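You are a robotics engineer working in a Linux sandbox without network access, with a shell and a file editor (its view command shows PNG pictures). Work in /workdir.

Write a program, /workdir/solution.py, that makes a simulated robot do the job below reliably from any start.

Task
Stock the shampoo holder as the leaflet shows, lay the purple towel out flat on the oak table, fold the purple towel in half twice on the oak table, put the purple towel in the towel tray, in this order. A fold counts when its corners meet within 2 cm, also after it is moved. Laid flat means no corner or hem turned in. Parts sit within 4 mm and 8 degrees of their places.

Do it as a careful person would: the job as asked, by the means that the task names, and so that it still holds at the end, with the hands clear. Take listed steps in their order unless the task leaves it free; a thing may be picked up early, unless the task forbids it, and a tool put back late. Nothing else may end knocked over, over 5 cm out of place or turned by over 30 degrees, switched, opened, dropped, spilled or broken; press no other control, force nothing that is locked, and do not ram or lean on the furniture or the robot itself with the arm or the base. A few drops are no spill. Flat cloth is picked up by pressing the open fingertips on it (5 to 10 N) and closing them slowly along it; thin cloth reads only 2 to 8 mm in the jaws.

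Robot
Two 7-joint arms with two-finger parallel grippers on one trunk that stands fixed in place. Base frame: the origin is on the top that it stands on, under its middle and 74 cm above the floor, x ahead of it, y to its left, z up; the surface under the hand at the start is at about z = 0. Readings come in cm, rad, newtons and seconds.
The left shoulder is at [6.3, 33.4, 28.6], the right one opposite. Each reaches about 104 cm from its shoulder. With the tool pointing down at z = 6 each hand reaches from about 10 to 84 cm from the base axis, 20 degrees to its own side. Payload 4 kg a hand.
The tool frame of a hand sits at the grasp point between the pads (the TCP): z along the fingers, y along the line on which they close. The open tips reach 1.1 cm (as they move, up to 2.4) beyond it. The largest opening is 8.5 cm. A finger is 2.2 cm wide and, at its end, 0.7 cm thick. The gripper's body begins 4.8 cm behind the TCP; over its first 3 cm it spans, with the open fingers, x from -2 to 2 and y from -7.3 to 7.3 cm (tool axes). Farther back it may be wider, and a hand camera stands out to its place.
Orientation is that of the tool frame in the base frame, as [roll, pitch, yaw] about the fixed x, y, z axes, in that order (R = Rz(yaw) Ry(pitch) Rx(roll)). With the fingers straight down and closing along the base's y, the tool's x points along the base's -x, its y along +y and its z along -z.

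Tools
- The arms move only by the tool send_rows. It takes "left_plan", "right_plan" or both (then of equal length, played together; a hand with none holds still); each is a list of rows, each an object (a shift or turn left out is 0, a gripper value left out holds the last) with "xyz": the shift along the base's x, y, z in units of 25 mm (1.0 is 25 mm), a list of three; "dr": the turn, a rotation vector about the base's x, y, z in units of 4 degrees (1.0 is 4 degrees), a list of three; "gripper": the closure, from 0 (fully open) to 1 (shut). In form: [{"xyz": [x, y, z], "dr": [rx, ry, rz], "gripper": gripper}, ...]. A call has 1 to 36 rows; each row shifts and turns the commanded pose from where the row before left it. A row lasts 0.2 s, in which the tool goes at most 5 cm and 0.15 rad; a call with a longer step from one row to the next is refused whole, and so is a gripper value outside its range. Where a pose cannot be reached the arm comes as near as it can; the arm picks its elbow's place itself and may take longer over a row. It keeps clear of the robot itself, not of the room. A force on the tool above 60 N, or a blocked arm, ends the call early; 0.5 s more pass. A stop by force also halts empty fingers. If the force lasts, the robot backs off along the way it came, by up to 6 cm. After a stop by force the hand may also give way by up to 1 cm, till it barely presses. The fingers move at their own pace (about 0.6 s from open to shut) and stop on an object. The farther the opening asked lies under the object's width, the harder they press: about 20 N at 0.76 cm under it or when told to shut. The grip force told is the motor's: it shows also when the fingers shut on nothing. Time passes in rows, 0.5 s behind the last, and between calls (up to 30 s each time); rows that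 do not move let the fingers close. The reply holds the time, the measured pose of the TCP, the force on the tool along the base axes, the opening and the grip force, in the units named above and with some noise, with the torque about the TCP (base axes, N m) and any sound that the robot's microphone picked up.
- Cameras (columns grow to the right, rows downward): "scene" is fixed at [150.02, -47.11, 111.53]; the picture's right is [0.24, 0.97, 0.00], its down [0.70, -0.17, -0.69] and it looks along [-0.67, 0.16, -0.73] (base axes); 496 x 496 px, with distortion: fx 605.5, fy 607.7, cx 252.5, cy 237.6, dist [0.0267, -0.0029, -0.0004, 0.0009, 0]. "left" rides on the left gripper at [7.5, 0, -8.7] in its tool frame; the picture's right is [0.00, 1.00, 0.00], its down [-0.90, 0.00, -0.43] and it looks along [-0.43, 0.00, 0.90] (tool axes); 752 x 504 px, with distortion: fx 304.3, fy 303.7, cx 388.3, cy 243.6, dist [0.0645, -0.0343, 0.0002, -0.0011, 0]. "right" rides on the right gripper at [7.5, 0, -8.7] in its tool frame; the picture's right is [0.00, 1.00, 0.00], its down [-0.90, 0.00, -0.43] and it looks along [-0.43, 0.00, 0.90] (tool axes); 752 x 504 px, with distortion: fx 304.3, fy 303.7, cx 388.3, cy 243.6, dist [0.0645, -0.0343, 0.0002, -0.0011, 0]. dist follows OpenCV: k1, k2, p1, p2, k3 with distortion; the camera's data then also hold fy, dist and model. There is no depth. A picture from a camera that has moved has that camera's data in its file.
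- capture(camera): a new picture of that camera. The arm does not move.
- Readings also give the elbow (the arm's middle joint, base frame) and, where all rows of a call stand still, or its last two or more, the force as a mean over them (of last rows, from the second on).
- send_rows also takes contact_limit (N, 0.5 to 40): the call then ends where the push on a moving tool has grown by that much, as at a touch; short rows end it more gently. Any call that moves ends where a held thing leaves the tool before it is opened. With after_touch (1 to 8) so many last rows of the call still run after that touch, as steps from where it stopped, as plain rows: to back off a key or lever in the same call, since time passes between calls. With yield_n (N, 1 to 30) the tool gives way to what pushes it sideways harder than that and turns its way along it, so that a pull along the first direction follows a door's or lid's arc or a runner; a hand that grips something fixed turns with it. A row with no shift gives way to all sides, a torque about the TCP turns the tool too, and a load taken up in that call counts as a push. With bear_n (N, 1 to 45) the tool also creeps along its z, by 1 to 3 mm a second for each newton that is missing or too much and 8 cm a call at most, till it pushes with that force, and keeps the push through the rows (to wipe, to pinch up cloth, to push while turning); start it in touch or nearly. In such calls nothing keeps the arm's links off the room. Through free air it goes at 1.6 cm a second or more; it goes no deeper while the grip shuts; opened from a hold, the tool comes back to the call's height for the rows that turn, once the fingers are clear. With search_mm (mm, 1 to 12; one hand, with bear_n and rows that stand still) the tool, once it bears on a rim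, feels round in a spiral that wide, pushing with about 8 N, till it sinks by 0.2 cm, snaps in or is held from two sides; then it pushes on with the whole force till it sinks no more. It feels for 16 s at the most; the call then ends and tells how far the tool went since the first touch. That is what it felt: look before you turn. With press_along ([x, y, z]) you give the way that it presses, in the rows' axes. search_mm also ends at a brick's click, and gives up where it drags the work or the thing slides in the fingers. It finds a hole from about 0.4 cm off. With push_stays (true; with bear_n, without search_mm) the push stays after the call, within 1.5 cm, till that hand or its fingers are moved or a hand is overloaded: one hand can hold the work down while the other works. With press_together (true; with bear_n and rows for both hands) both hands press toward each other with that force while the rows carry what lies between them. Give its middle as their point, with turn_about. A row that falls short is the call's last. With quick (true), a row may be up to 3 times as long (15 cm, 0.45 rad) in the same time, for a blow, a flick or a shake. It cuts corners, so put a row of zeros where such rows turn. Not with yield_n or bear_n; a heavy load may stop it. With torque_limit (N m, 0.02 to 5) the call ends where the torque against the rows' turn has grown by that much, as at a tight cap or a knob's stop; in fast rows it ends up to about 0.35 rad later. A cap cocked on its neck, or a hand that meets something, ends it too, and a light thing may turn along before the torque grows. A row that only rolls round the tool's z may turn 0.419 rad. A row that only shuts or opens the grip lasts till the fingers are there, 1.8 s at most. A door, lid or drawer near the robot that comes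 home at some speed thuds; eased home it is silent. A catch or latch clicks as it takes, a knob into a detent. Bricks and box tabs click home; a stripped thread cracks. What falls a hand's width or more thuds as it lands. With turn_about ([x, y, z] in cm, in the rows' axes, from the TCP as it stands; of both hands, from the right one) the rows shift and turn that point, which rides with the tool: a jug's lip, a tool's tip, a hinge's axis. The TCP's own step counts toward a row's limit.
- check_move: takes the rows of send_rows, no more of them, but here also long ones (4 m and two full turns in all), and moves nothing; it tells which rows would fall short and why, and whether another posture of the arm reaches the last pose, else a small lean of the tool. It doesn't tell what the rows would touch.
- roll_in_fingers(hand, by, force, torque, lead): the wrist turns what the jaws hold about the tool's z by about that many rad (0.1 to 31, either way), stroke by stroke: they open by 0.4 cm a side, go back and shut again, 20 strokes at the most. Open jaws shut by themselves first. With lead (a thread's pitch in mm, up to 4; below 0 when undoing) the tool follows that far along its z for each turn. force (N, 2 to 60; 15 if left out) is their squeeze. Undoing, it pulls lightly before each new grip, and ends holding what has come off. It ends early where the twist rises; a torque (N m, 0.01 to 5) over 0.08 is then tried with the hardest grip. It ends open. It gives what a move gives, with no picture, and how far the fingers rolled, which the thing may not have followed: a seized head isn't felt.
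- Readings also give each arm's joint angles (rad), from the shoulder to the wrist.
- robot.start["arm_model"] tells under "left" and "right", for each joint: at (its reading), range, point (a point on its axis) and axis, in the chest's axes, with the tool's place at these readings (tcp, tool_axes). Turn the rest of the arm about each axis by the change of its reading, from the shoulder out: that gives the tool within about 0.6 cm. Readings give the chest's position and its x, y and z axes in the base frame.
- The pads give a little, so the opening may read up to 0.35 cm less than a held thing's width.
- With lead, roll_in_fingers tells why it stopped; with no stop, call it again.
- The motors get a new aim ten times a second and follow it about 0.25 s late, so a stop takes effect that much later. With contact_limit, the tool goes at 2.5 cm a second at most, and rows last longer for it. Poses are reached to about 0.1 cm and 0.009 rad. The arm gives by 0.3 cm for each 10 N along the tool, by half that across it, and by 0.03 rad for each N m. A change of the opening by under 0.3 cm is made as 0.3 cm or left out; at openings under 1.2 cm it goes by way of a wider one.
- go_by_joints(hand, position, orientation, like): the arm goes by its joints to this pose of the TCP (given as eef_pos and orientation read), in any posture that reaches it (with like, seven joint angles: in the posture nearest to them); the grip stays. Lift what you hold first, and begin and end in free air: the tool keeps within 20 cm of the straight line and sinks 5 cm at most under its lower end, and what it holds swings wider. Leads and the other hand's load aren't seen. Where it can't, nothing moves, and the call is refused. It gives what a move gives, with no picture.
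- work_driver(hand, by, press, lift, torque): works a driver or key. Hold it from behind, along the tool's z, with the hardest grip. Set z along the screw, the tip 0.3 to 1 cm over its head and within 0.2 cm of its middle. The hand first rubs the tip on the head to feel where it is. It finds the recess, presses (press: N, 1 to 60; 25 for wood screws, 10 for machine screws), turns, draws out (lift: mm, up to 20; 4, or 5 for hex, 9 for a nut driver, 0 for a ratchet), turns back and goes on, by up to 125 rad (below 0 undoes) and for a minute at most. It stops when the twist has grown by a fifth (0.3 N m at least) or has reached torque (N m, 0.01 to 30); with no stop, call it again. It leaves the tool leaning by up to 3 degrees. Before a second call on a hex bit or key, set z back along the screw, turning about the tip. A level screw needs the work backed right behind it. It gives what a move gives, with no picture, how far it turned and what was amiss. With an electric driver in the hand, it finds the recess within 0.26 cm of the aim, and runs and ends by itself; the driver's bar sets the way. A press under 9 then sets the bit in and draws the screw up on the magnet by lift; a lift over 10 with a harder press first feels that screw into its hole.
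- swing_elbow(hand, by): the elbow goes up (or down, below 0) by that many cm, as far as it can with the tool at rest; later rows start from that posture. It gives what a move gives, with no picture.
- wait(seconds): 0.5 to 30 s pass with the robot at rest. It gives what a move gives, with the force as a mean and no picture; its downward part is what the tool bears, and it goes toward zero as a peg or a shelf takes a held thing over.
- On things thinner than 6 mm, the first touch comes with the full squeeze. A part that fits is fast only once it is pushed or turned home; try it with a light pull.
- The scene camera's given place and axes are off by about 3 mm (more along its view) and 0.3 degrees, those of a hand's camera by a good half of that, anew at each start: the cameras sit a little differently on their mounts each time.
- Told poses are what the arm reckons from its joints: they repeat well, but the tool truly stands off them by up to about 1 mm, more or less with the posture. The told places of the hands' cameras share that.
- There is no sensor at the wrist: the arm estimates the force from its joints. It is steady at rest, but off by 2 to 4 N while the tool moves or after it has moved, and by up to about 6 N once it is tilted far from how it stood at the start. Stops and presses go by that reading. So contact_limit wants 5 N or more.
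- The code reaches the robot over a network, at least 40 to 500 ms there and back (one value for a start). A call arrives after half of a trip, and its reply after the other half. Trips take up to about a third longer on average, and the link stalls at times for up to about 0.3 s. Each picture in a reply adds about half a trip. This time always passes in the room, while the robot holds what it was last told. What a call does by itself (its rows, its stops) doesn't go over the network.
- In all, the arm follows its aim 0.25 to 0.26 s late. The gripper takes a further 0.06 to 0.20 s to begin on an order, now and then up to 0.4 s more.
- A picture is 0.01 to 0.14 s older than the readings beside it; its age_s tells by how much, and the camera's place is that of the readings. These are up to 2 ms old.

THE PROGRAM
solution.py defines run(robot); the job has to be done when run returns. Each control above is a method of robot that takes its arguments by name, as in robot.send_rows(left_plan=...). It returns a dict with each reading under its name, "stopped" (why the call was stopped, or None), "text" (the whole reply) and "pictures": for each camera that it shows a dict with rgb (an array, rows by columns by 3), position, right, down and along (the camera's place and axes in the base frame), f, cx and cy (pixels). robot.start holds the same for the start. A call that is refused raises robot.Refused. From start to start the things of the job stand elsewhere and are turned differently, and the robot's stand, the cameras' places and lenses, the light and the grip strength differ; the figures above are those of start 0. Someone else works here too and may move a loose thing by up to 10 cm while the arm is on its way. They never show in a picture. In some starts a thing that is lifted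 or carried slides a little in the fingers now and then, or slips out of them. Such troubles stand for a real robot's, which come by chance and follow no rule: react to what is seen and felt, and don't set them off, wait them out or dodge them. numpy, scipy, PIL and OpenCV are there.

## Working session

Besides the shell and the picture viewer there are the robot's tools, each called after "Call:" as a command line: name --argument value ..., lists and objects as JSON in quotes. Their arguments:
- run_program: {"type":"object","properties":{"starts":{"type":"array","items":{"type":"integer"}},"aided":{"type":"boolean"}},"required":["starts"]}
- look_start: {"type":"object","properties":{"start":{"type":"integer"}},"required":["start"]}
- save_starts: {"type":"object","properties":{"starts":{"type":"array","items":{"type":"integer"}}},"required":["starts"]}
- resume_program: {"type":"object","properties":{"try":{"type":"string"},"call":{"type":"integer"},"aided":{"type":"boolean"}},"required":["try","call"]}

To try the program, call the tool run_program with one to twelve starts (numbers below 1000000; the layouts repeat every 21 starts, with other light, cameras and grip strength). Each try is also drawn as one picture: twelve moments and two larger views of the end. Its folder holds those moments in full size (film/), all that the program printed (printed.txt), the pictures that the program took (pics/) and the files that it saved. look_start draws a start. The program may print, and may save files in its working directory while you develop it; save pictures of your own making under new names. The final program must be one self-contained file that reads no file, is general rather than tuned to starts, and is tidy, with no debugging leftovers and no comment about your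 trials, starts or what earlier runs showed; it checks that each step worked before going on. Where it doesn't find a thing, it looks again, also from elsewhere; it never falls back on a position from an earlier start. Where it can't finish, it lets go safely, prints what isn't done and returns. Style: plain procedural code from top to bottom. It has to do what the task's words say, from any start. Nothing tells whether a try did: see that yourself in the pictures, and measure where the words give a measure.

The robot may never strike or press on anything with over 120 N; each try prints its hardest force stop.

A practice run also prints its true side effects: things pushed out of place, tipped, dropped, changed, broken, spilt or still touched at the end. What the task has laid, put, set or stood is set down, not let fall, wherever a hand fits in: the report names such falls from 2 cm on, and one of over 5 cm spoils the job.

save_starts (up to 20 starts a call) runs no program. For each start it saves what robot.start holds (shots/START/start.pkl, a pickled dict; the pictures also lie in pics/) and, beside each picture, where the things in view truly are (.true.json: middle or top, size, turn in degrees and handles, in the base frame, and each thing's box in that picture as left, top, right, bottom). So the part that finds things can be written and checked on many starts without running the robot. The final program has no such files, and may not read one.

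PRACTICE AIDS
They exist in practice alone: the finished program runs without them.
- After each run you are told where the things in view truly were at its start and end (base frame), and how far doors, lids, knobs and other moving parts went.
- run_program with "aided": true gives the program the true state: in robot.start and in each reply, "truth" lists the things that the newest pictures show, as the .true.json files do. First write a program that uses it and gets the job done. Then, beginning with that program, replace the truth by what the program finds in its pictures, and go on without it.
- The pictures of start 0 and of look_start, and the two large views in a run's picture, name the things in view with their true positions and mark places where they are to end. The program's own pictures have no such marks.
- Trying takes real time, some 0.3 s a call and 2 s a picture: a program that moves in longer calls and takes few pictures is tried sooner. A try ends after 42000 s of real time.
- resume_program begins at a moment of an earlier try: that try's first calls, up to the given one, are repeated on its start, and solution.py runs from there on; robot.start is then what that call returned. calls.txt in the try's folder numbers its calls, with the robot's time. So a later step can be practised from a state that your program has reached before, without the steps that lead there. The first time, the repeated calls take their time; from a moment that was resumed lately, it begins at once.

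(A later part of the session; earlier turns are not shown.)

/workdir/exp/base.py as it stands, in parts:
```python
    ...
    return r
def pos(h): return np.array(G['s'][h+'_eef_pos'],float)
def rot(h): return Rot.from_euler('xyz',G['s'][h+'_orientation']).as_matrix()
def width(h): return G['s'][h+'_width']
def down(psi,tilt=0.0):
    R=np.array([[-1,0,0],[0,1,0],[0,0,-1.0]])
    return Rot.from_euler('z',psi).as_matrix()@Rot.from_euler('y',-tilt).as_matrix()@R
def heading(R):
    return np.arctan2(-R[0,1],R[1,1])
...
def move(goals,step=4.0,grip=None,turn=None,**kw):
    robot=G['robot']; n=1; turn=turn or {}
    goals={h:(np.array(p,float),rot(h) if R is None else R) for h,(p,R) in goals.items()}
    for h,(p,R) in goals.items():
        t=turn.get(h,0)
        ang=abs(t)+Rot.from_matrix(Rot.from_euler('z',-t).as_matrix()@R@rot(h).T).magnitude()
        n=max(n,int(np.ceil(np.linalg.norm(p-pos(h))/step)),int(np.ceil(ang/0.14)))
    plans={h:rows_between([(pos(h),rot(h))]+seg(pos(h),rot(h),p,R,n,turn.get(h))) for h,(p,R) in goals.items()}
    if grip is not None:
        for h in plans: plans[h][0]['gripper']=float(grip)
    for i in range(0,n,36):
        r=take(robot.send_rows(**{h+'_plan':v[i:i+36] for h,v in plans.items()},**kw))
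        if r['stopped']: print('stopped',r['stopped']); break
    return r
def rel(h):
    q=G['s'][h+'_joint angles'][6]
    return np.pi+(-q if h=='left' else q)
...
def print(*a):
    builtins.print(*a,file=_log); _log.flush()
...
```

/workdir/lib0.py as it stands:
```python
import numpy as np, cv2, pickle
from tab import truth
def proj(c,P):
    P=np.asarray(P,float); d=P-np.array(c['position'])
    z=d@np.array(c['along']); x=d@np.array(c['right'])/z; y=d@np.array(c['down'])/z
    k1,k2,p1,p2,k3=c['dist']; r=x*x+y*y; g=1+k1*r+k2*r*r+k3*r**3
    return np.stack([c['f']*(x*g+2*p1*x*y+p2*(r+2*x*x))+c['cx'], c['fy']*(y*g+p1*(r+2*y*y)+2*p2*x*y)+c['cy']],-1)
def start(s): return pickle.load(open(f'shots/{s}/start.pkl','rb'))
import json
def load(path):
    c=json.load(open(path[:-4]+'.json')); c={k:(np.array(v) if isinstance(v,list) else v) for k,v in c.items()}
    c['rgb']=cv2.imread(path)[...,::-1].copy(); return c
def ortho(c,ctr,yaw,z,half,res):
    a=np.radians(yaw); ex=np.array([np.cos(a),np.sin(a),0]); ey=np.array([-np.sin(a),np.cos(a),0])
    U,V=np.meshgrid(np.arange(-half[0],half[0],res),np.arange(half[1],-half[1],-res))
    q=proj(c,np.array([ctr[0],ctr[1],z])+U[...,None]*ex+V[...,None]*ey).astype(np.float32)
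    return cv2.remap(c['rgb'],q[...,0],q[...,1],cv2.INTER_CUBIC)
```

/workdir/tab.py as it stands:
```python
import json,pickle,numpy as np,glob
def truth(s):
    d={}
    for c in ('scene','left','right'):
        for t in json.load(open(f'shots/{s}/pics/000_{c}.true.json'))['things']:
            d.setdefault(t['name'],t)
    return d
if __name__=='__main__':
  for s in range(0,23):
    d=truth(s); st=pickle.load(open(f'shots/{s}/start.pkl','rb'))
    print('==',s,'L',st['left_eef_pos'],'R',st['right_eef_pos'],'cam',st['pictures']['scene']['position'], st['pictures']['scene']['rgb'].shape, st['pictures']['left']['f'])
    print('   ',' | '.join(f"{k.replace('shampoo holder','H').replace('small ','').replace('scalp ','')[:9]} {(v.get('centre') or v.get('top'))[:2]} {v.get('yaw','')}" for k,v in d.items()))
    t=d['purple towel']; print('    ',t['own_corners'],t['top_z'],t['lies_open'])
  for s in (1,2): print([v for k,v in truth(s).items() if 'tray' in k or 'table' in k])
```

View /workdir/v/m.png

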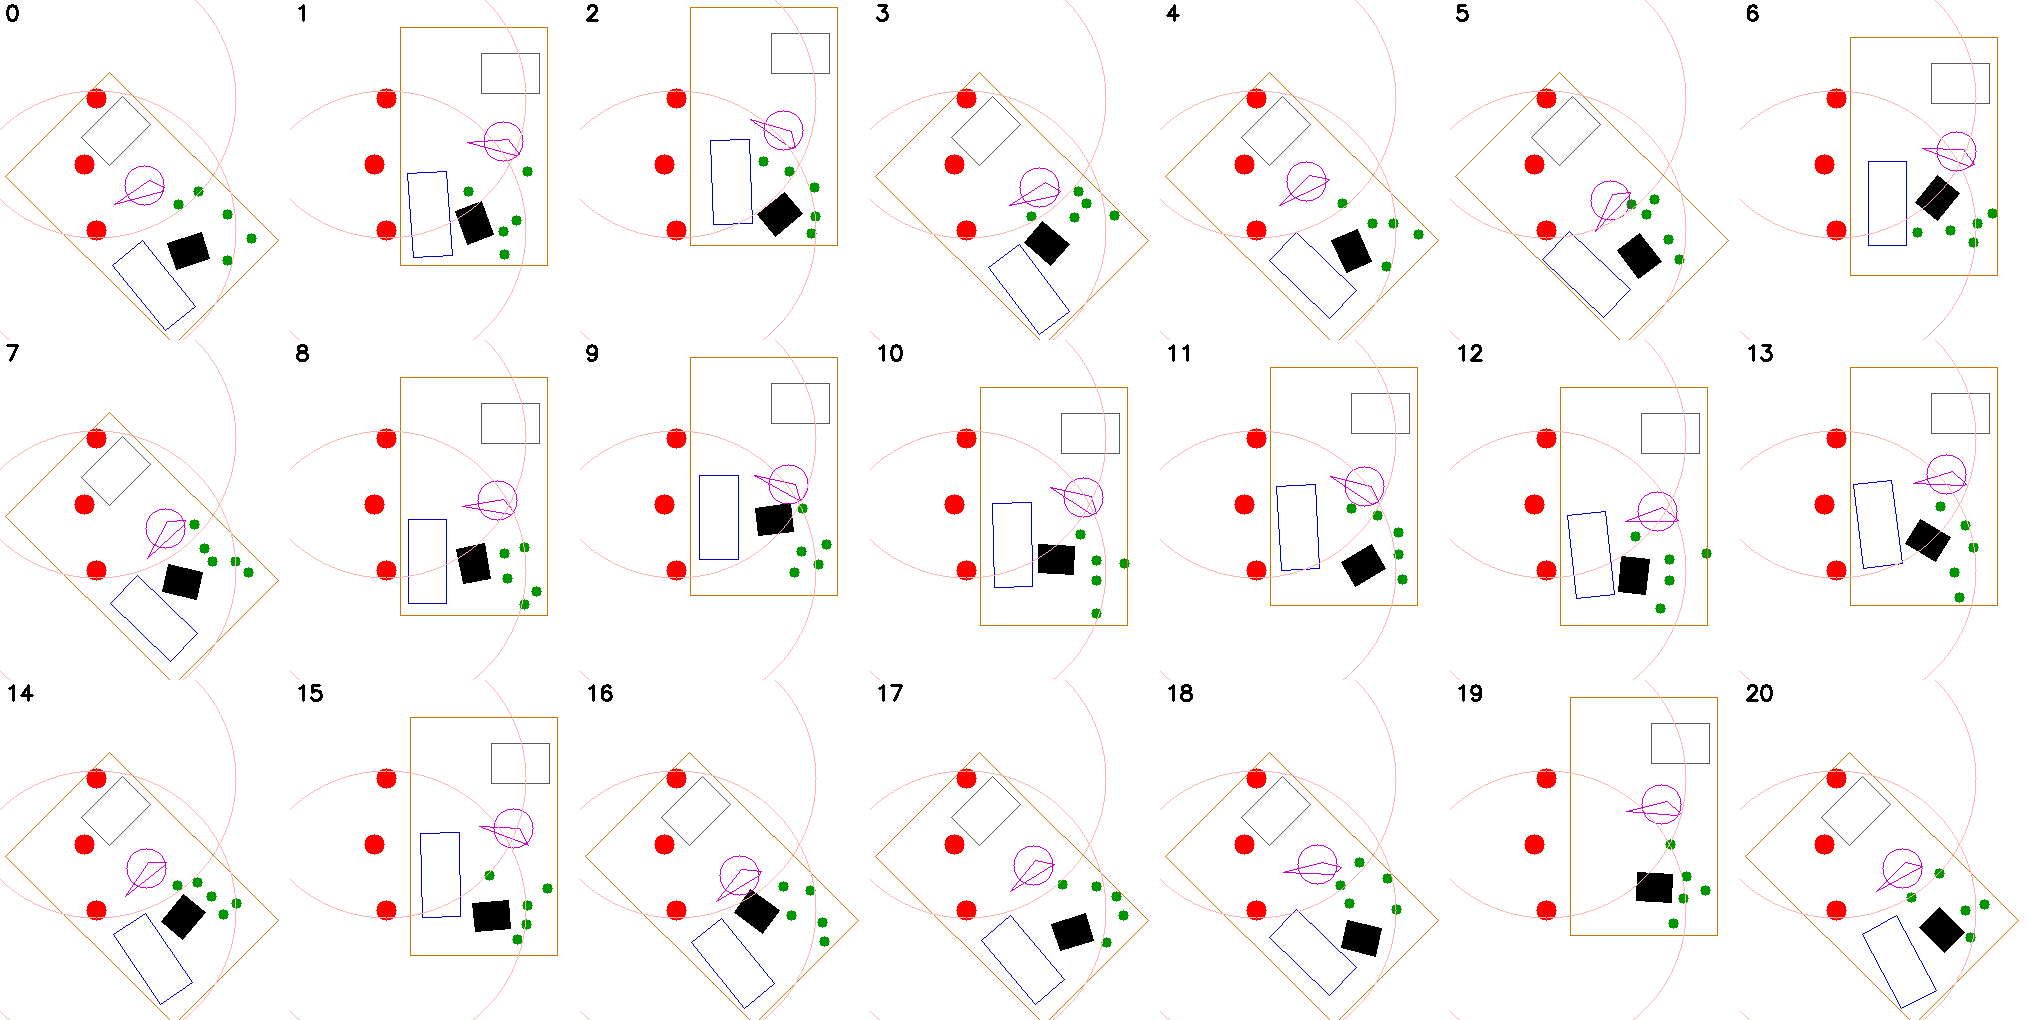

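```bash
mkdir -p /workdir/src && cd /workdir && cat > src/a_core.py <<'EOF'
"""Stock the shampoo holder, then flatten, fold and put away the purple towel.

Lengths are in cm, angles in rad. A pose is (position, rotation matrix) of a hand's TCP;
a path is the same pair with one more leading axis.
"""
import cv2
import numpy as np
from scipy import ndimage
from scipy.spatial.transform import Rotation

HANDS = ('left', 'right')
SIDE = {'left': 1, 'right': -1}
SHOULDER = {'left': np.array([6.0, 33.0, 28.6]), 'right': np.array([6.0, -33.0, 28.6])}
UPPER_ARM, FOREARM, HAND_LENGTH = 42.08, 31.43, 30.95
OPEN = 8.5
UP = np.array([0.0, 0.0, 1.0])

state = {}       # the robot and its latest readings
world = {}       # name -> (x, y, yaw) of each thing as last seen
blocks = {}      # name -> rounded boxes (x, y, yaw, half length, half width, radius, top) to keep clear of
random = np.random.default_rng(0)


class Trouble(Exception):
    """A step did not go as planned."""


# ---------------------------------------------------------------- geometry

def wrap(angle):
    return (angle + np.pi) % (2 * np.pi) - np.pi


def length(v):
    return np.linalg.norm(v, axis=-1)


def unit(v):
    return v / np.maximum(length(v), 1e-9)[..., None]


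def direction(angle):
    return np.stack([np.cos(angle), np.sin(angle)], -1)


def bearing(v):
    return np.arctan2(v[..., 1], v[..., 0])


def normal(v):
    return np.stack([-v[..., 1], v[..., 0]], -1)


def at_height(xy, z):
    xy = np.asarray(xy, float)[..., :2]
    return np.concatenate([xy, np.broadcast_to(z, xy.shape[:-1])[..., None]], -1)


def placed(place, points):
    """Points given in a thing's own frame, in the base frame."""
    points = np.array(points, float)
    axis = direction(place[2])
    points[..., :2] = place[:2] + points[..., :1] * axis + points[..., 1:2] * normal(axis)
    return points


def rectangle(size):
    return np.array([[1, 1], [-1, 1], [-1, -1], [1, -1]]) * np.array(size) / 2


def turned(vector):
    return Rotation.from_rotvec(vector).as_matrix()


def tool(heading, tilt=0.0, roll=0.0):
    """Fingers down, camera facing along heading; tilt swings the fingers forward, roll to the left."""
    return Rotation.from_euler('ZXY', [heading, roll, np.pi - tilt]).as_matrix()


def heading_of(rotation):
    return bearing(rotation[..., :2, 1]) - np.pi / 2


def fingertip(opening):
    """How far the tips reach beyond the TCP at this opening."""
    return 5.7 * np.sqrt(1 - ((opening / 2 - 0.6) / 5.7) ** 2) - 3.3


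# ---------------------------------------------------------------- reach and clearance

def pose(hand):
    reading = state['reading']
    rotation = Rotation.from_euler('xyz', reading[hand + '_orientation']).as_matrix()
    return np.array(reading[hand + '_eef_pos'], float), rotation


def opening(hand):
    return state['reading'][hand + '_width']


def force(hand):
    return np.array(state['reading'][hand + '_force'], float)


def posture(hand, position, rotation):
    """Elbow, wrist, shoulder-to-wrist span, wrist bend and wrist twist with the elbow up."""
    axis = rotation[..., 2]
    wrist = position - HAND_LENGTH * axis
    span = length(wrist - SHOULDER[hand])
    along = unit(wrist - SHOULDER[hand])
    ahead = np.clip((UPPER_ARM ** 2 - FOREARM ** 2 + span ** 2) / (2 * span), 0, UPPER_ARM)[..., None]
    elbow = SHOULDER[hand] + ahead * along + np.sqrt(UPPER_ARM ** 2 - ahead ** 2) * unit(UP - along[..., 2:] * along)
    forearm = unit(wrist - elbow)
    bend = np.arccos(np.clip((forearm * axis).sum(-1), -1, 1))
    hinge = np.cross(forearm, axis)
    twist = np.arctan2((hinge * rotation[..., 0]).sum(-1), (hinge * rotation[..., 1]).sum(-1))
    return elbow, wrist, span, bend, -twist % (2 * np.pi)


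def slack(hand, position, rotation):
    """How far inside the arm's limits each pose lies, roughly in cm; below 0 it is out of reach."""
    _, wrist, span, bend, twist = posture(hand, position, rotation)
    offset = wrist - SHOULDER[hand]
    return np.minimum.reduce([71.5 - span, span - 26.0, 30 * (1.97 - bend), 30 * (bend - 0.3),
                              20 * (np.pi - 0.3 - abs(twist - np.pi)),
                              length(offset[..., :2]) - 14.0, 20 * (2.4 - abs(bearing(offset)))])


def hand_spheres(width):
    """Spheres (x, y, z, radius) in the tool frame that cover fingers, body, camera and wrist."""
    tip = fingertip(width)
    half = [(0.55, width / 2 + 0.35, tip - 0.6, 0.6), (-0.55, width / 2 + 0.35, tip - 0.6, 0.6),
            (0, width / 2 + 0.4, tip - 2.2, 1.15), (0, width / 2 + 0.9, tip - 4.2, 1.6),
            (0, 0.25 * width + 3.2, -4.6, 1.7), (0, 0.12 * width + 4.3, -6.8, 2.1), (0, 1.6, -6.8, 2.1),
            (7.8, 3.0, -10.2, 2.3)]
    middle = [(7.8, 0, -10.2, 2.3), (5.0, 0, -12.5, 2.5), (0, 0, -11.0, 4.2)]
    middle += [(0, 0, -z, 4.7) for z in (15, 19, 23, 27, 31)]
    return np.array(half + [(x, -y, z, r) for x, y, z, r in half] + middle)


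def spheres(hand, position, rotation, width, load=None):
    """Centres and radii for hand, load and arm at each pose, and how many of them are not on the arm.

    A load is rows of (x, y, z in the tool frame, drop straight down from there, radius)."""
    own = np.insert(hand_spheres(width), 3, 0.0, axis=1)
    own = own if load is None else np.vstack([own, load])
    centres = position[..., None, :] + own[:, :3] @ np.swapaxes(rotation, -1, -2) - own[:, 3:4] * UP
    elbow, wrist = (joint[..., None, :] for joint in posture(hand, position, rotation)[:2])
    forearm = wrist + (elbow - wrist) * np.linspace(0.2, 1, 5)[:, None]
    upper_arm = elbow + (SHOULDER[hand] - elbow) * np.linspace(0.12, 0.84, 7)[:, None]
    return np.concatenate([centres, forearm, upper_arm], -2), np.r_[own[:, 4], [4.8] * 5, [5.0] * 7], len(own)


def box_distance(points, boxes):
    """Distance of each point from the nearest of the rounded boxes."""
    x, y, yaw, half_x, half_y, radius, top = np.array(boxes, float).T
    dx, dy = points[..., :1] - x, points[..., 1:2] - y
    a = abs(dx * np.cos(yaw) + dy * np.sin(yaw)) - half_x
    b = abs(dy * np.cos(yaw) - dx * np.sin(yaw)) - half_y
    side = np.hypot(np.maximum(a, 0), np.maximum(b, 0)) + np.minimum(np.maximum(a, b), 0) - radius
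    above = points[..., 2:] - top
    return (np.hypot(np.maximum(side, 0), np.maximum(above, 0)) + np.minimum(np.maximum(side, above), 0)).min(-1)


def stand_boxes(hands=HANDS):
    """The robot's camera post and the feet of the given arms."""
    feet = [(*SHOULDER[hand][:2], 0, 0, 0, 5.5, 35) for hand in hands]
    return [(0, 0, 0, 0, 0, 6.0, 16), (0, 0, 0, 0, 0, 3.5, 150)] + feet


def other(hand):
    return HANDS[1 - HANDS.index(hand)]


def arms_apart(first, second):
    gaps = length(first[0][..., :, None, :] - second[0][..., None, :, :]) - first[1][:, None] - second[1]
    return gaps.min((-1, -2))


def clearance(hand, path, width, load=None, ignore=(), alone=False):
    """The least gap to things, the stand and (unless alone) the other arm at each pose."""
    centres, radii, count = spheres(hand, *path, width, load)
    boxes = stand_boxes([other(hand)]) + [box for name in blocks if name not in ignore for box in blocks[name]]
    gap = (box_distance(centres, boxes) - radii).min(-1)
    gap = np.minimum(gap, (box_distance(centres, stand_boxes([hand])[-1:]) - radii)[..., :count].min(-1))
    if not alone:
        resting = spheres(other(hand), *pose(other(hand)), opening(other(hand)))
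        gap = np.minimum(gap, arms_apart((centres, radii), resting) - 3.0)
    return gap


def leaned(hand, position, rotation, wanted=1.0):
    """The pose leaned outward or inward just enough to be within reach."""
    angles = np.array(sorted(np.arange(-0.6, 1.25, 0.05), key=abs))
    axis = at_height(-normal(unit((position - SHOULDER[hand])[:2])), 0.0)
    options = turned(angles[:, None] * axis) @ rotation
    room = slack(hand, position[None], options)
    return position, options[np.argmax(np.minimum(room, wanted))]


# ---------------------------------------------------------------- motion

def through(routes, step=4.0):
    """Paths of equal length through the way poses of each hand, none turning past the wrist's stop."""
    paths = {hand: ([], []) for hand in routes}
    for leg in range(len(next(iter(routes.values()))) - 1):
        moves, count = {}, 1
        for hand, poses in routes.items():
            ends = poses[leg:leg + 2]
            joints = [posture(hand, *end) for end in ends]
            start, goal = (bearing(wrist - SHOULDER[hand]) + twist for _, wrist, _, _, twist in joints)
            spin = goal - start + wrap(heading_of(ends[1][1]) - heading_of(ends[0][1]) - goal + start)
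            rest = Rotation.from_matrix(turned(-spin * UP) @ ends[1][1] @ ends[0][1].T).as_rotvec()
            moves[hand] = spin, rest
            count = max(count, length(ends[1][0] - ends[0][0]) / step, np.hypot(spin, length(rest)) / 0.135)
        share = np.linspace(0, 1, int(np.ceil(count)) + 1)[1:, None]
        for hand, (spin, rest) in moves.items():
            (start, rotation), (goal, _) = routes[hand][leg:leg + 2]
            paths[hand][0].append(start + share * (goal - start))
            paths[hand][1].append(turned(share * spin * UP) @ turned(share * rest) @ rotation)
    return {hand: (np.concatenate(path[0]), np.concatenate(path[1])) for hand, path in paths.items()}


def path_through(hand, poses, step=4.0):
    return through({hand: poses}, step)[hand]


def call(control, **arguments):
    try:
        reply = getattr(state['robot'], control)(**arguments)
    except state['robot'].Refused as refusal:
        raise Trouble(f'{control} was refused: {refusal}')
    if 'left_eef_pos' in reply:
        state['reading'] = reply
    return reply


def play(paths, widths=None, **options):
    """Sends the paths, with an opening for each row if given; tells whether they ran to their end."""
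    plans = {}
    for hand, (positions, rotations) in paths.items():
        here, facing = pose(hand)
        shifts = np.diff(np.vstack([here, positions]), axis=0) / 2.5
        before = np.concatenate([facing[None], rotations[:-1]])
        turns = Rotation.from_matrix(rotations @ np.swapaxes(before, 1, 2)).as_rotvec(degrees=True) / 4
        plans[hand] = [{'xyz': shift.tolist(), 'dr': turn.tolist()} for shift, turn in zip(shifts, turns)]
        if widths is not None:
            for row, width in zip(plans[hand], np.broadcast_to(widths, len(shifts))):
                row['gripper'] = float(np.clip(1 - width / OPEN, 0, 1))
    for first in range(0, len(next(iter(plans.values()))), 36):
        reply = call('send_rows', **{hand + '_plan': rows[first:first + 36] for hand, rows in plans.items()}, **options)
        for hand, (positions, rotations) in paths.items():
            here, facing = pose(hand)
            last = min(first + 36, len(positions)) - 1
            astray = Rotation.from_matrix(facing @ rotations[last].T).magnitude()
            if reply['stopped'] or length(here - positions[last]) > 1.5 or astray > 0.12:
                return False
    return True


def move(routes, step=3.0, width=None, **options):
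    """Moves each hand straight from where it is through its way poses."""
    return play(through({hand: [pose(hand)] + poses for hand, poses in routes.items()}, step), width, **options)


def set_opening(hands, width):
    row = {'gripper': float(np.clip(1 - width / OPEN, 0, 1))}
    call('send_rows', **{hand + '_plan': [row] for hand in hands})


def detours(hand, start, goal):
    """Ever more roundabout lists of way poses between two poses."""
    def lifted(end, height, shift=(0.0, 0.0)):
        return leaned(hand, at_height(end[0][:2] + shift, max(height, end[0][2])), end[1])

    yield []
    for height in (10, 16, 22, 28, 34, 40, 46):
        yield [lifted(start, height), lifted(goal, height)]
    for _ in range(250):
        height = random.uniform(12, 48)
        positions, rotations = path_through(hand, [start, goal])
        middle = (start[0] + goal[0]) / 2, rotations[len(rotations) // 2]
        yield [lifted(start, random.uniform(0, height), random.normal(0, 3, 2)),
               lifted(middle, height, random.normal(0, 14, 2)),
               lifted(goal, random.uniform(0, height), random.normal(0, 3, 2))]


def route(hand, start, goal, width, load=None, ignore=(), step=4.0):
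    """A path that is within reach and clear of everything, or None."""
    ends = np.array([start[0], goal[0]]), np.array([start[1], goal[1]])
    end_gaps, end_slack = clearance(hand, ends, width, load, ignore), slack(hand, *ends)
    for ways in detours(hand, start, goal):
        positions, rotations = path = path_through(hand, [start] + ways + [goal], min(step, 2.5))
        if slack(hand, *path).min() < min(0, end_slack.min() - 0.3):
            continue
        from_ends = length(positions[:, None] - ends[0])
        needed = np.minimum(2.5, (end_gaps - 0.3 + 0.2 * from_ends).min(1))
        if (clearance(hand, path, width, load, ignore) >= needed).all():
            return path_through(hand, [start] + ways + [goal], step)
    return None


def travel(hand, goal, width=None, load=None, ignore=(), step=4.0):
    """Takes a hand round all obstacles to a pose, setting its opening on the way if one is given."""
    path = route(hand, pose(hand), goal, max(opening(hand), width or 0), load, ignore, step)
    if path is None:
        raise Trouble(f'the {hand} hand has no free way')
    if not play({hand: path}, width):
        raise Trouble(f'the {hand} hand did not arrive')


def overhead(hand, azimuth, radius=42.0, height=42.0, tilt=-0.45):
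    """A high pose, its azimuth counted toward the arm's own side."""
    azimuth *= SIDE[hand]
    return at_height(SHOULDER[hand][:2] + radius * direction(azimuth), height), tool(azimuth + np.pi, tilt)


def park(hand):
    goal = overhead(hand, 0.7, radius=38.0, height=38.0, tilt=-0.2)
    if length(pose(hand)[0] - goal[0]) > 1:
        travel(hand, goal)


def straighten(hand):
    """From a high pose, brings an arm whose elbow is not up into the posture that the plans assume."""
    position, rotation = pose(hand)
    elbow, wrist, span, bend, twist = posture(hand, position, rotation)
    flex = np.arccos(np.clip((span ** 2 - UPPER_ARM ** 2 - FOREARM ** 2) / (2 * UPPER_ARM * FOREARM), -1, 1))
    wanted = np.array([-SIDE[hand] * bearing(wrist - SHOULDER[hand]), np.arccos(unit(elbow - SHOULDER[hand])[2]),
                       0, flex, 0, bend, SIDE[hand] * (np.pi - twist)])
    if abs(np.array(state['reading'][hand + '_joint angles']) - wanted).max() > 1.0:
        call('go_by_joints', hand=hand, position=position.tolist(), like=wanted.tolist(),
             orientation=Rotation.from_matrix(rotation).as_euler('xyz').tolist())
EOF
cat > t_core.py <<'EOF'
exec(open('src/a_core.py').read())
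from lib0 import start
import sys
sys.path.insert(0,'.')
exec(open('exp/base.py').read().split('def heading')[0].split('def down')[1].join(['def down','']).replace('Rot.','Rotation.'))
print(np.abs(down(0.7,0.3)-tool(0.7,0.3)).max(), tool(0,0,0.3)[:,2], tool(0,0.3)[:,2])
for s in range(0,40):
    state['reading']=st=start(s); out=[]
    for h in HANDS:
        p,R=pose(h); e,w,sp,b,t=posture(h,p,R)
        flex=np.arccos(np.clip((sp**2-UPPER_ARM**2-FOREARM**2)/(2*UPPER_ARM*FOREARM),-1,1))
        want=np.array([-SIDE[h]*bearing(w-SHOULDER[h]),np.arccos(unit(e-SHOULDER[h])[2]),0,flex,0,b,SIDE[h]*(np.pi-t)])
        out.append(f"{np.round(p).astype(int)} dq={np.abs(want-st[h+'_joint angles']).max():.2f} de={length(e-st[h+'_elbow']):.0f} sl={slack(h,p,R):.1f} tw={t:.2f}")
    print(s,*out)
EOF
python3 t_core.py
```

```text
1.1102230246251565e-16 [ 1.22464680e-16  2.95520207e-01 -9.55336489e-01] [ 0.29552021  0.         -0.95533649]
0 [54 -7 32] dq=0.03 de=1 sl=0.2 tw=0.69 [ 45 -60  28] dq=0.41 de=4 sl=6.3 tw=0.62
1 [51 19 28] dq=0.77 de=10 sl=0.0 tw=0.30 [ 50 -23  32] dq=1.11 de=14 sl=-1.2 tw=6.05
2 [46 30 28] dq=1.06 de=12 sl=-4.4 tw=0.08 [ 44 -15  26] dq=0.65 de=8 sl=3.1 tw=5.83
3 [58  2 27] dq=0.32 de=4 sl=4.3 tw=0.55 [ 44 -44  28] dq=1.12 de=11 sl=-0.2 tw=0.29
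4 [54 -3 28] dq=0.00 de=1 sl=4.0 tw=0.64 [ 37 -46  32] dq=0.44 de=1 sl=1.6 tw=0.38
5 [54 -8 31] dq=0.21 de=1 sl=0.1 tw=0.71 [ 40 -59  31] dq=0.34 de=2 sl=6.8 tw=0.64
6 [42 18 33] dq=0.54 de=5 sl=2.0 tw=0.40 [ 46 -28  30] dq=1.46 de=21 sl=-3.8 tw=6.17
7 [54 -6 31] dq=0.01 de=1 sl=0.9 tw=0.69 [ 49 -58  29] dq=0.67 de=7 sl=4.6 tw=0.53
8 [44 13 28] dq=0.63 de=7 sl=3.8 tw=0.49 [ 36 -69  24] dq=0.09 de=0 sl=11.4 tw=0.87
9 [48 25 32] dq=1.00 de=12 sl=-2.2 tw=0.19 [ 45 -60  27] dq=0.31 de=3 sl=6.3 tw=0.62
10 [43 15 33] dq=0.65 de=6 sl=2.8 tw=0.44 [ 36 -70  27] dq=0.13 de=2 sl=11.7 tw=0.88
11 [41 21 34] dq=0.73 de=5 sl=0.5 tw=0.32 [ 41 -64  31] dq=0.26 de=2 sl=8.5 tw=0.73
12 [45  9 26] dq=0.50 de=6 sl=5.0 tw=0.55 [ 48 -26  34] dq=1.27 de=16 sl=-2.5 tw=6.11
13 [36 10 35] dq=0.39 de=3 sl=6.8 tw=0.64 [ 54 -24  24] dq=0.94 de=14 sl=-2.2 tw=6.10
14 [54 -4 29] dq=0.10 de=2 sl=2.8 tw=0.66 [ 44 -44  32] dq=1.32 de=13 sl=-0.5 tw=0.27
15 [37  7 35] dq=0.24 de=2 sl=7.8 tw=0.69 [ 35 -70  28] dq=0.27 de=4 sl=12.1 tw=0.90
16 [37 -4 26] dq=0.16 de=3 sl=11.2 tw=0.86 [ 44 -49  28] dq=0.81 de=7 sl=2.2 tw=0.41
17 [38 -1 25] dq=0.42 de=6 sl=10.4 tw=0.82 [ 45 -56  28] dq=0.55 de=5 sl=4.5 tw=0.52
18 [38  1 27] dq=0.04 de=1 sl=9.9 tw=0.79 [ 45 -43  33] dq=1.16 de=11 sl=-0.7 tw=0.26
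19 [48 25 29] dq=1.06 de=14 sl=-2.3 tw=0.18 [ 41 -65  29] dq=0.21 de=2 sl=8.6 tw=0.73
20 [38 -1 26] dq=0.06 de=0 sl=10.4 tw=0.82 [ 42 -47  28] dq=0.88 de=7 sl=1.6 tw=0.38
21 [45 -8 28] dq=0.04 de=0 sl=6.8 tw=0.81 [ 49 -60  26] dq=0.53 de=6 sl=5.0 tw=0.55
22 [45 11 30] dq=0.63 de=7 sl=4.4 tw=0.52 [ 29 -59  33] dq=0.04 de=1 sl=10.7 tw=0.83
23 [46 28 28] dq=2.24 de=28 sl=-3.6 tw=0.12 [ 43 -62  33] dq=0.37 de=3 sl=7.3 tw=0.66
24 [54 -4 29] dq=0.10 de=2 sl=3.2 tw=0.65 [ 44 -55  29] dq=0.67 de=6 sl=4.4 tw=0.52
25 [37 -3 25] dq=0.21 de=3 sl=11.0 tw=0.85 [ 43 -51  25] dq=0.65 de=6 sl=3.1 tw=0.46
26 [37 -5 35] dq=0.05 de=0 sl=9.8 tw=0.89 [ 43 -62  24] dq=0.31 de=3 sl=7.1 tw=0.66
27 [45 11 32] dq=0.53 de=6 sl=4.3 tw=0.52 [ 47 -28  30] dq=1.44 de=21 sl=-3.4 tw=6.15
28 [54 -3 32] dq=0.10 de=2 sl=2.4 tw=0.63 [ 48 -59  25] dq=0.48 de=5 sl=5.0 tw=0.55
29 [45  9 27] dq=0.48 de=6 sl=5.0 tw=0.55 [ 36 -69  27] dq=0.10 de=2 sl=11.4 tw=0.87
30 [46 29 29] dq=0.95 de=11 sl=-3.9 tw=0.11 [ 45 -60  34] dq=0.36 de=3 sl=6.4 tw=0.62
31 [45 12 25] dq=0.52 de=7 sl=4.2 tw=0.51 [ 47 -28  32] dq=1.41 de=19 sl=-3.4 tw=6.15
32 [42 18 28] dq=0.73 de=7 sl=1.9 tw=0.39 [ 41 -65  33] dq=0.38 de=3 sl=8.6 tw=0.73
33 [45  9 31] dq=0.38 de=5 sl=5.2 tw=0.56 [ 47 -28  30] dq=1.43 de=21 sl=-3.3 tw=6.15
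34 [51 19 24] dq=0.69 de=10 sl=-0.1 tw=0.29 [ 43 -16  25] dq=0.66 de=8 sl=2.7 tw=5.85
35 [38 -1 35] dq=0.01 de=1 sl=10.5 tw=0.82 [ 40 -52  32] dq=0.47 de=3 sl=3.9 tw=0.50
36 [45 11 32] dq=0.62 de=7 sl=4.4 tw=0.52 [ 55 -37  26] dq=0.89 de=11 sl=-4.2 tw=0.09
37 [54 -1 29] dq=0.01 de=1 sl=4.3 tw=0.62 [ 40 -49  34] dq=0.65 de=3 sl=2.6 tw=0.43
38 [54  3 32] dq=0.30 de=4 sl=5.0 tw=0.55 [ 43 -46  32] dq=1.11 de=9 sl=0.9 tw=0.34
39 [37 -4 25] dq=0.20 de=3 sl=11.4 tw=0.87 [ 47 -57  31] dq=0.59 de=6 sl=4.5 tw=0.53
```

```bash
cd /workdir && python3 - <<'EOF'
s=open('src/a_core.py').read()
i=s.index('def straighten')
s=s[:i]+'''def straighten(hand, goal):
    """Lifts a hand clear, then goes to a high pose in the elbow-up posture that all plans assume."""
    position, rotation = pose(hand)
    if position[2] < 36:
        inward = unit(position - SHOULDER[hand])[:2] * np.clip(length((position - SHOULDER[hand])[:2]) - 55, 0, 6)
        move({hand: [(at_height(position[:2] - inward, 37.0), rotation)]})
    elbow, wrist, span, bend, twist = posture(hand, *goal)
    flex = np.arccos((span ** 2 - UPPER_ARM ** 2 - FOREARM ** 2) / (2 * UPPER_ARM * FOREARM))
    joints = [-SIDE[hand] * bearing(wrist - SHOULDER[hand]), np.arccos(unit(elbow - SHOULDER[hand])[2]),
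              0, flex, 0, bend, SIDE[hand] * (np.pi - twist)]
    call('go_by_joints', hand=hand, position=goal[0].tolist(), like=[float(angle) for angle in joints],
         orientation=Rotation.from_matrix(goal[1]).as_euler('xyz').tolist())
'''
open('src/a_core.py','w').write(s)
EOF
cat > src/z_dev.py <<'EOF'


# ---- development hooks
import builtins, pickle, time, traceback
_log = open('log.txt', 'a')
TRUTH = {}
def log(*a):
    builtins.print(f"[{state.get('reading', {}).get('clock', 0):.0f}]", *a, file=_log); _log.flush()
def r1(v, n=1): return np.round(np.array(v, float), n).tolist()
_call = call
def call(control, **arguments):
    r = _call(control, **arguments)
    state['calls'] = state.get('calls', 0) + 1
    for t in r.get('truth') or []: TRUTH[t['name']] = t
    if control != 'check_move':
        for l in r['text'].split('\n'):
            k = l.split(':')[0]
            if not (k in ('clock', 'chest position', 'chest axes', 'taken') or k.split('_', 1)[-1] in ('eef_pos', 'orientation', 'force', 'torque', 'width', 'finger_force', 'joint angles', 'elbow', 'mean force') or 'joints allow' in k or control == 'capture'):
                log('   >', state['calls'], l[:200])
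    return r
EOF
cat > exp/s1.py <<'EOF'
def run(robot):
    state.update(robot=robot, reading=robot.start)
    for t in robot.start.get('truth') or []: TRUTH[t['name']] = t
    for h in HANDS:
        straighten(h, overhead(h, 0.8, 44, 44, -0.55)); log(h, r1(pose(h)[0]), state['reading'][h+'_joint angles'])
    shots=[robot.start['pictures']['scene'], call('capture', camera='scene')['pictures']['scene']]
    shots[0]=dict(shots[0],name='scene0'); shots[1]=dict(shots[1],name='scene')
    for h in ('right','left'):
        for az,rad,z,tilt in ((0.8,44,44,-0.55),(0.2,50,44,-0.55),(-0.45,50,44,-0.55),(-0.45,46,38,0.0),(0.3,46,38,0.0)):
            g=overhead(h,az,rad,z,tilt)
            try: travel(h,g)
            except Trouble as e: log(e)
            e=posture(h,*pose(h))[0]
            log(h,az,r1(pose(h)[0]-g[0]),r1(slack(h,*g)),r1(length(e-state['reading'][h+'_elbow'])))
            shots.append(dict(call('capture', camera=h)['pictures'][h],name=h,pose=pose(h),reading={k:v for k,v in state['reading'].items() if k not in('pictures','truth')}))
        park(h)
    for s in shots: s['rgb']=cv2.imencode('.png',s['rgb'])[1]
    pickle.dump((shots,TRUTH),open('survey.pkl','wb'))
EOF
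cat src/a_core.py src/z_dev.py exp/s1.py > solution.py
```

```text
(no output)
```

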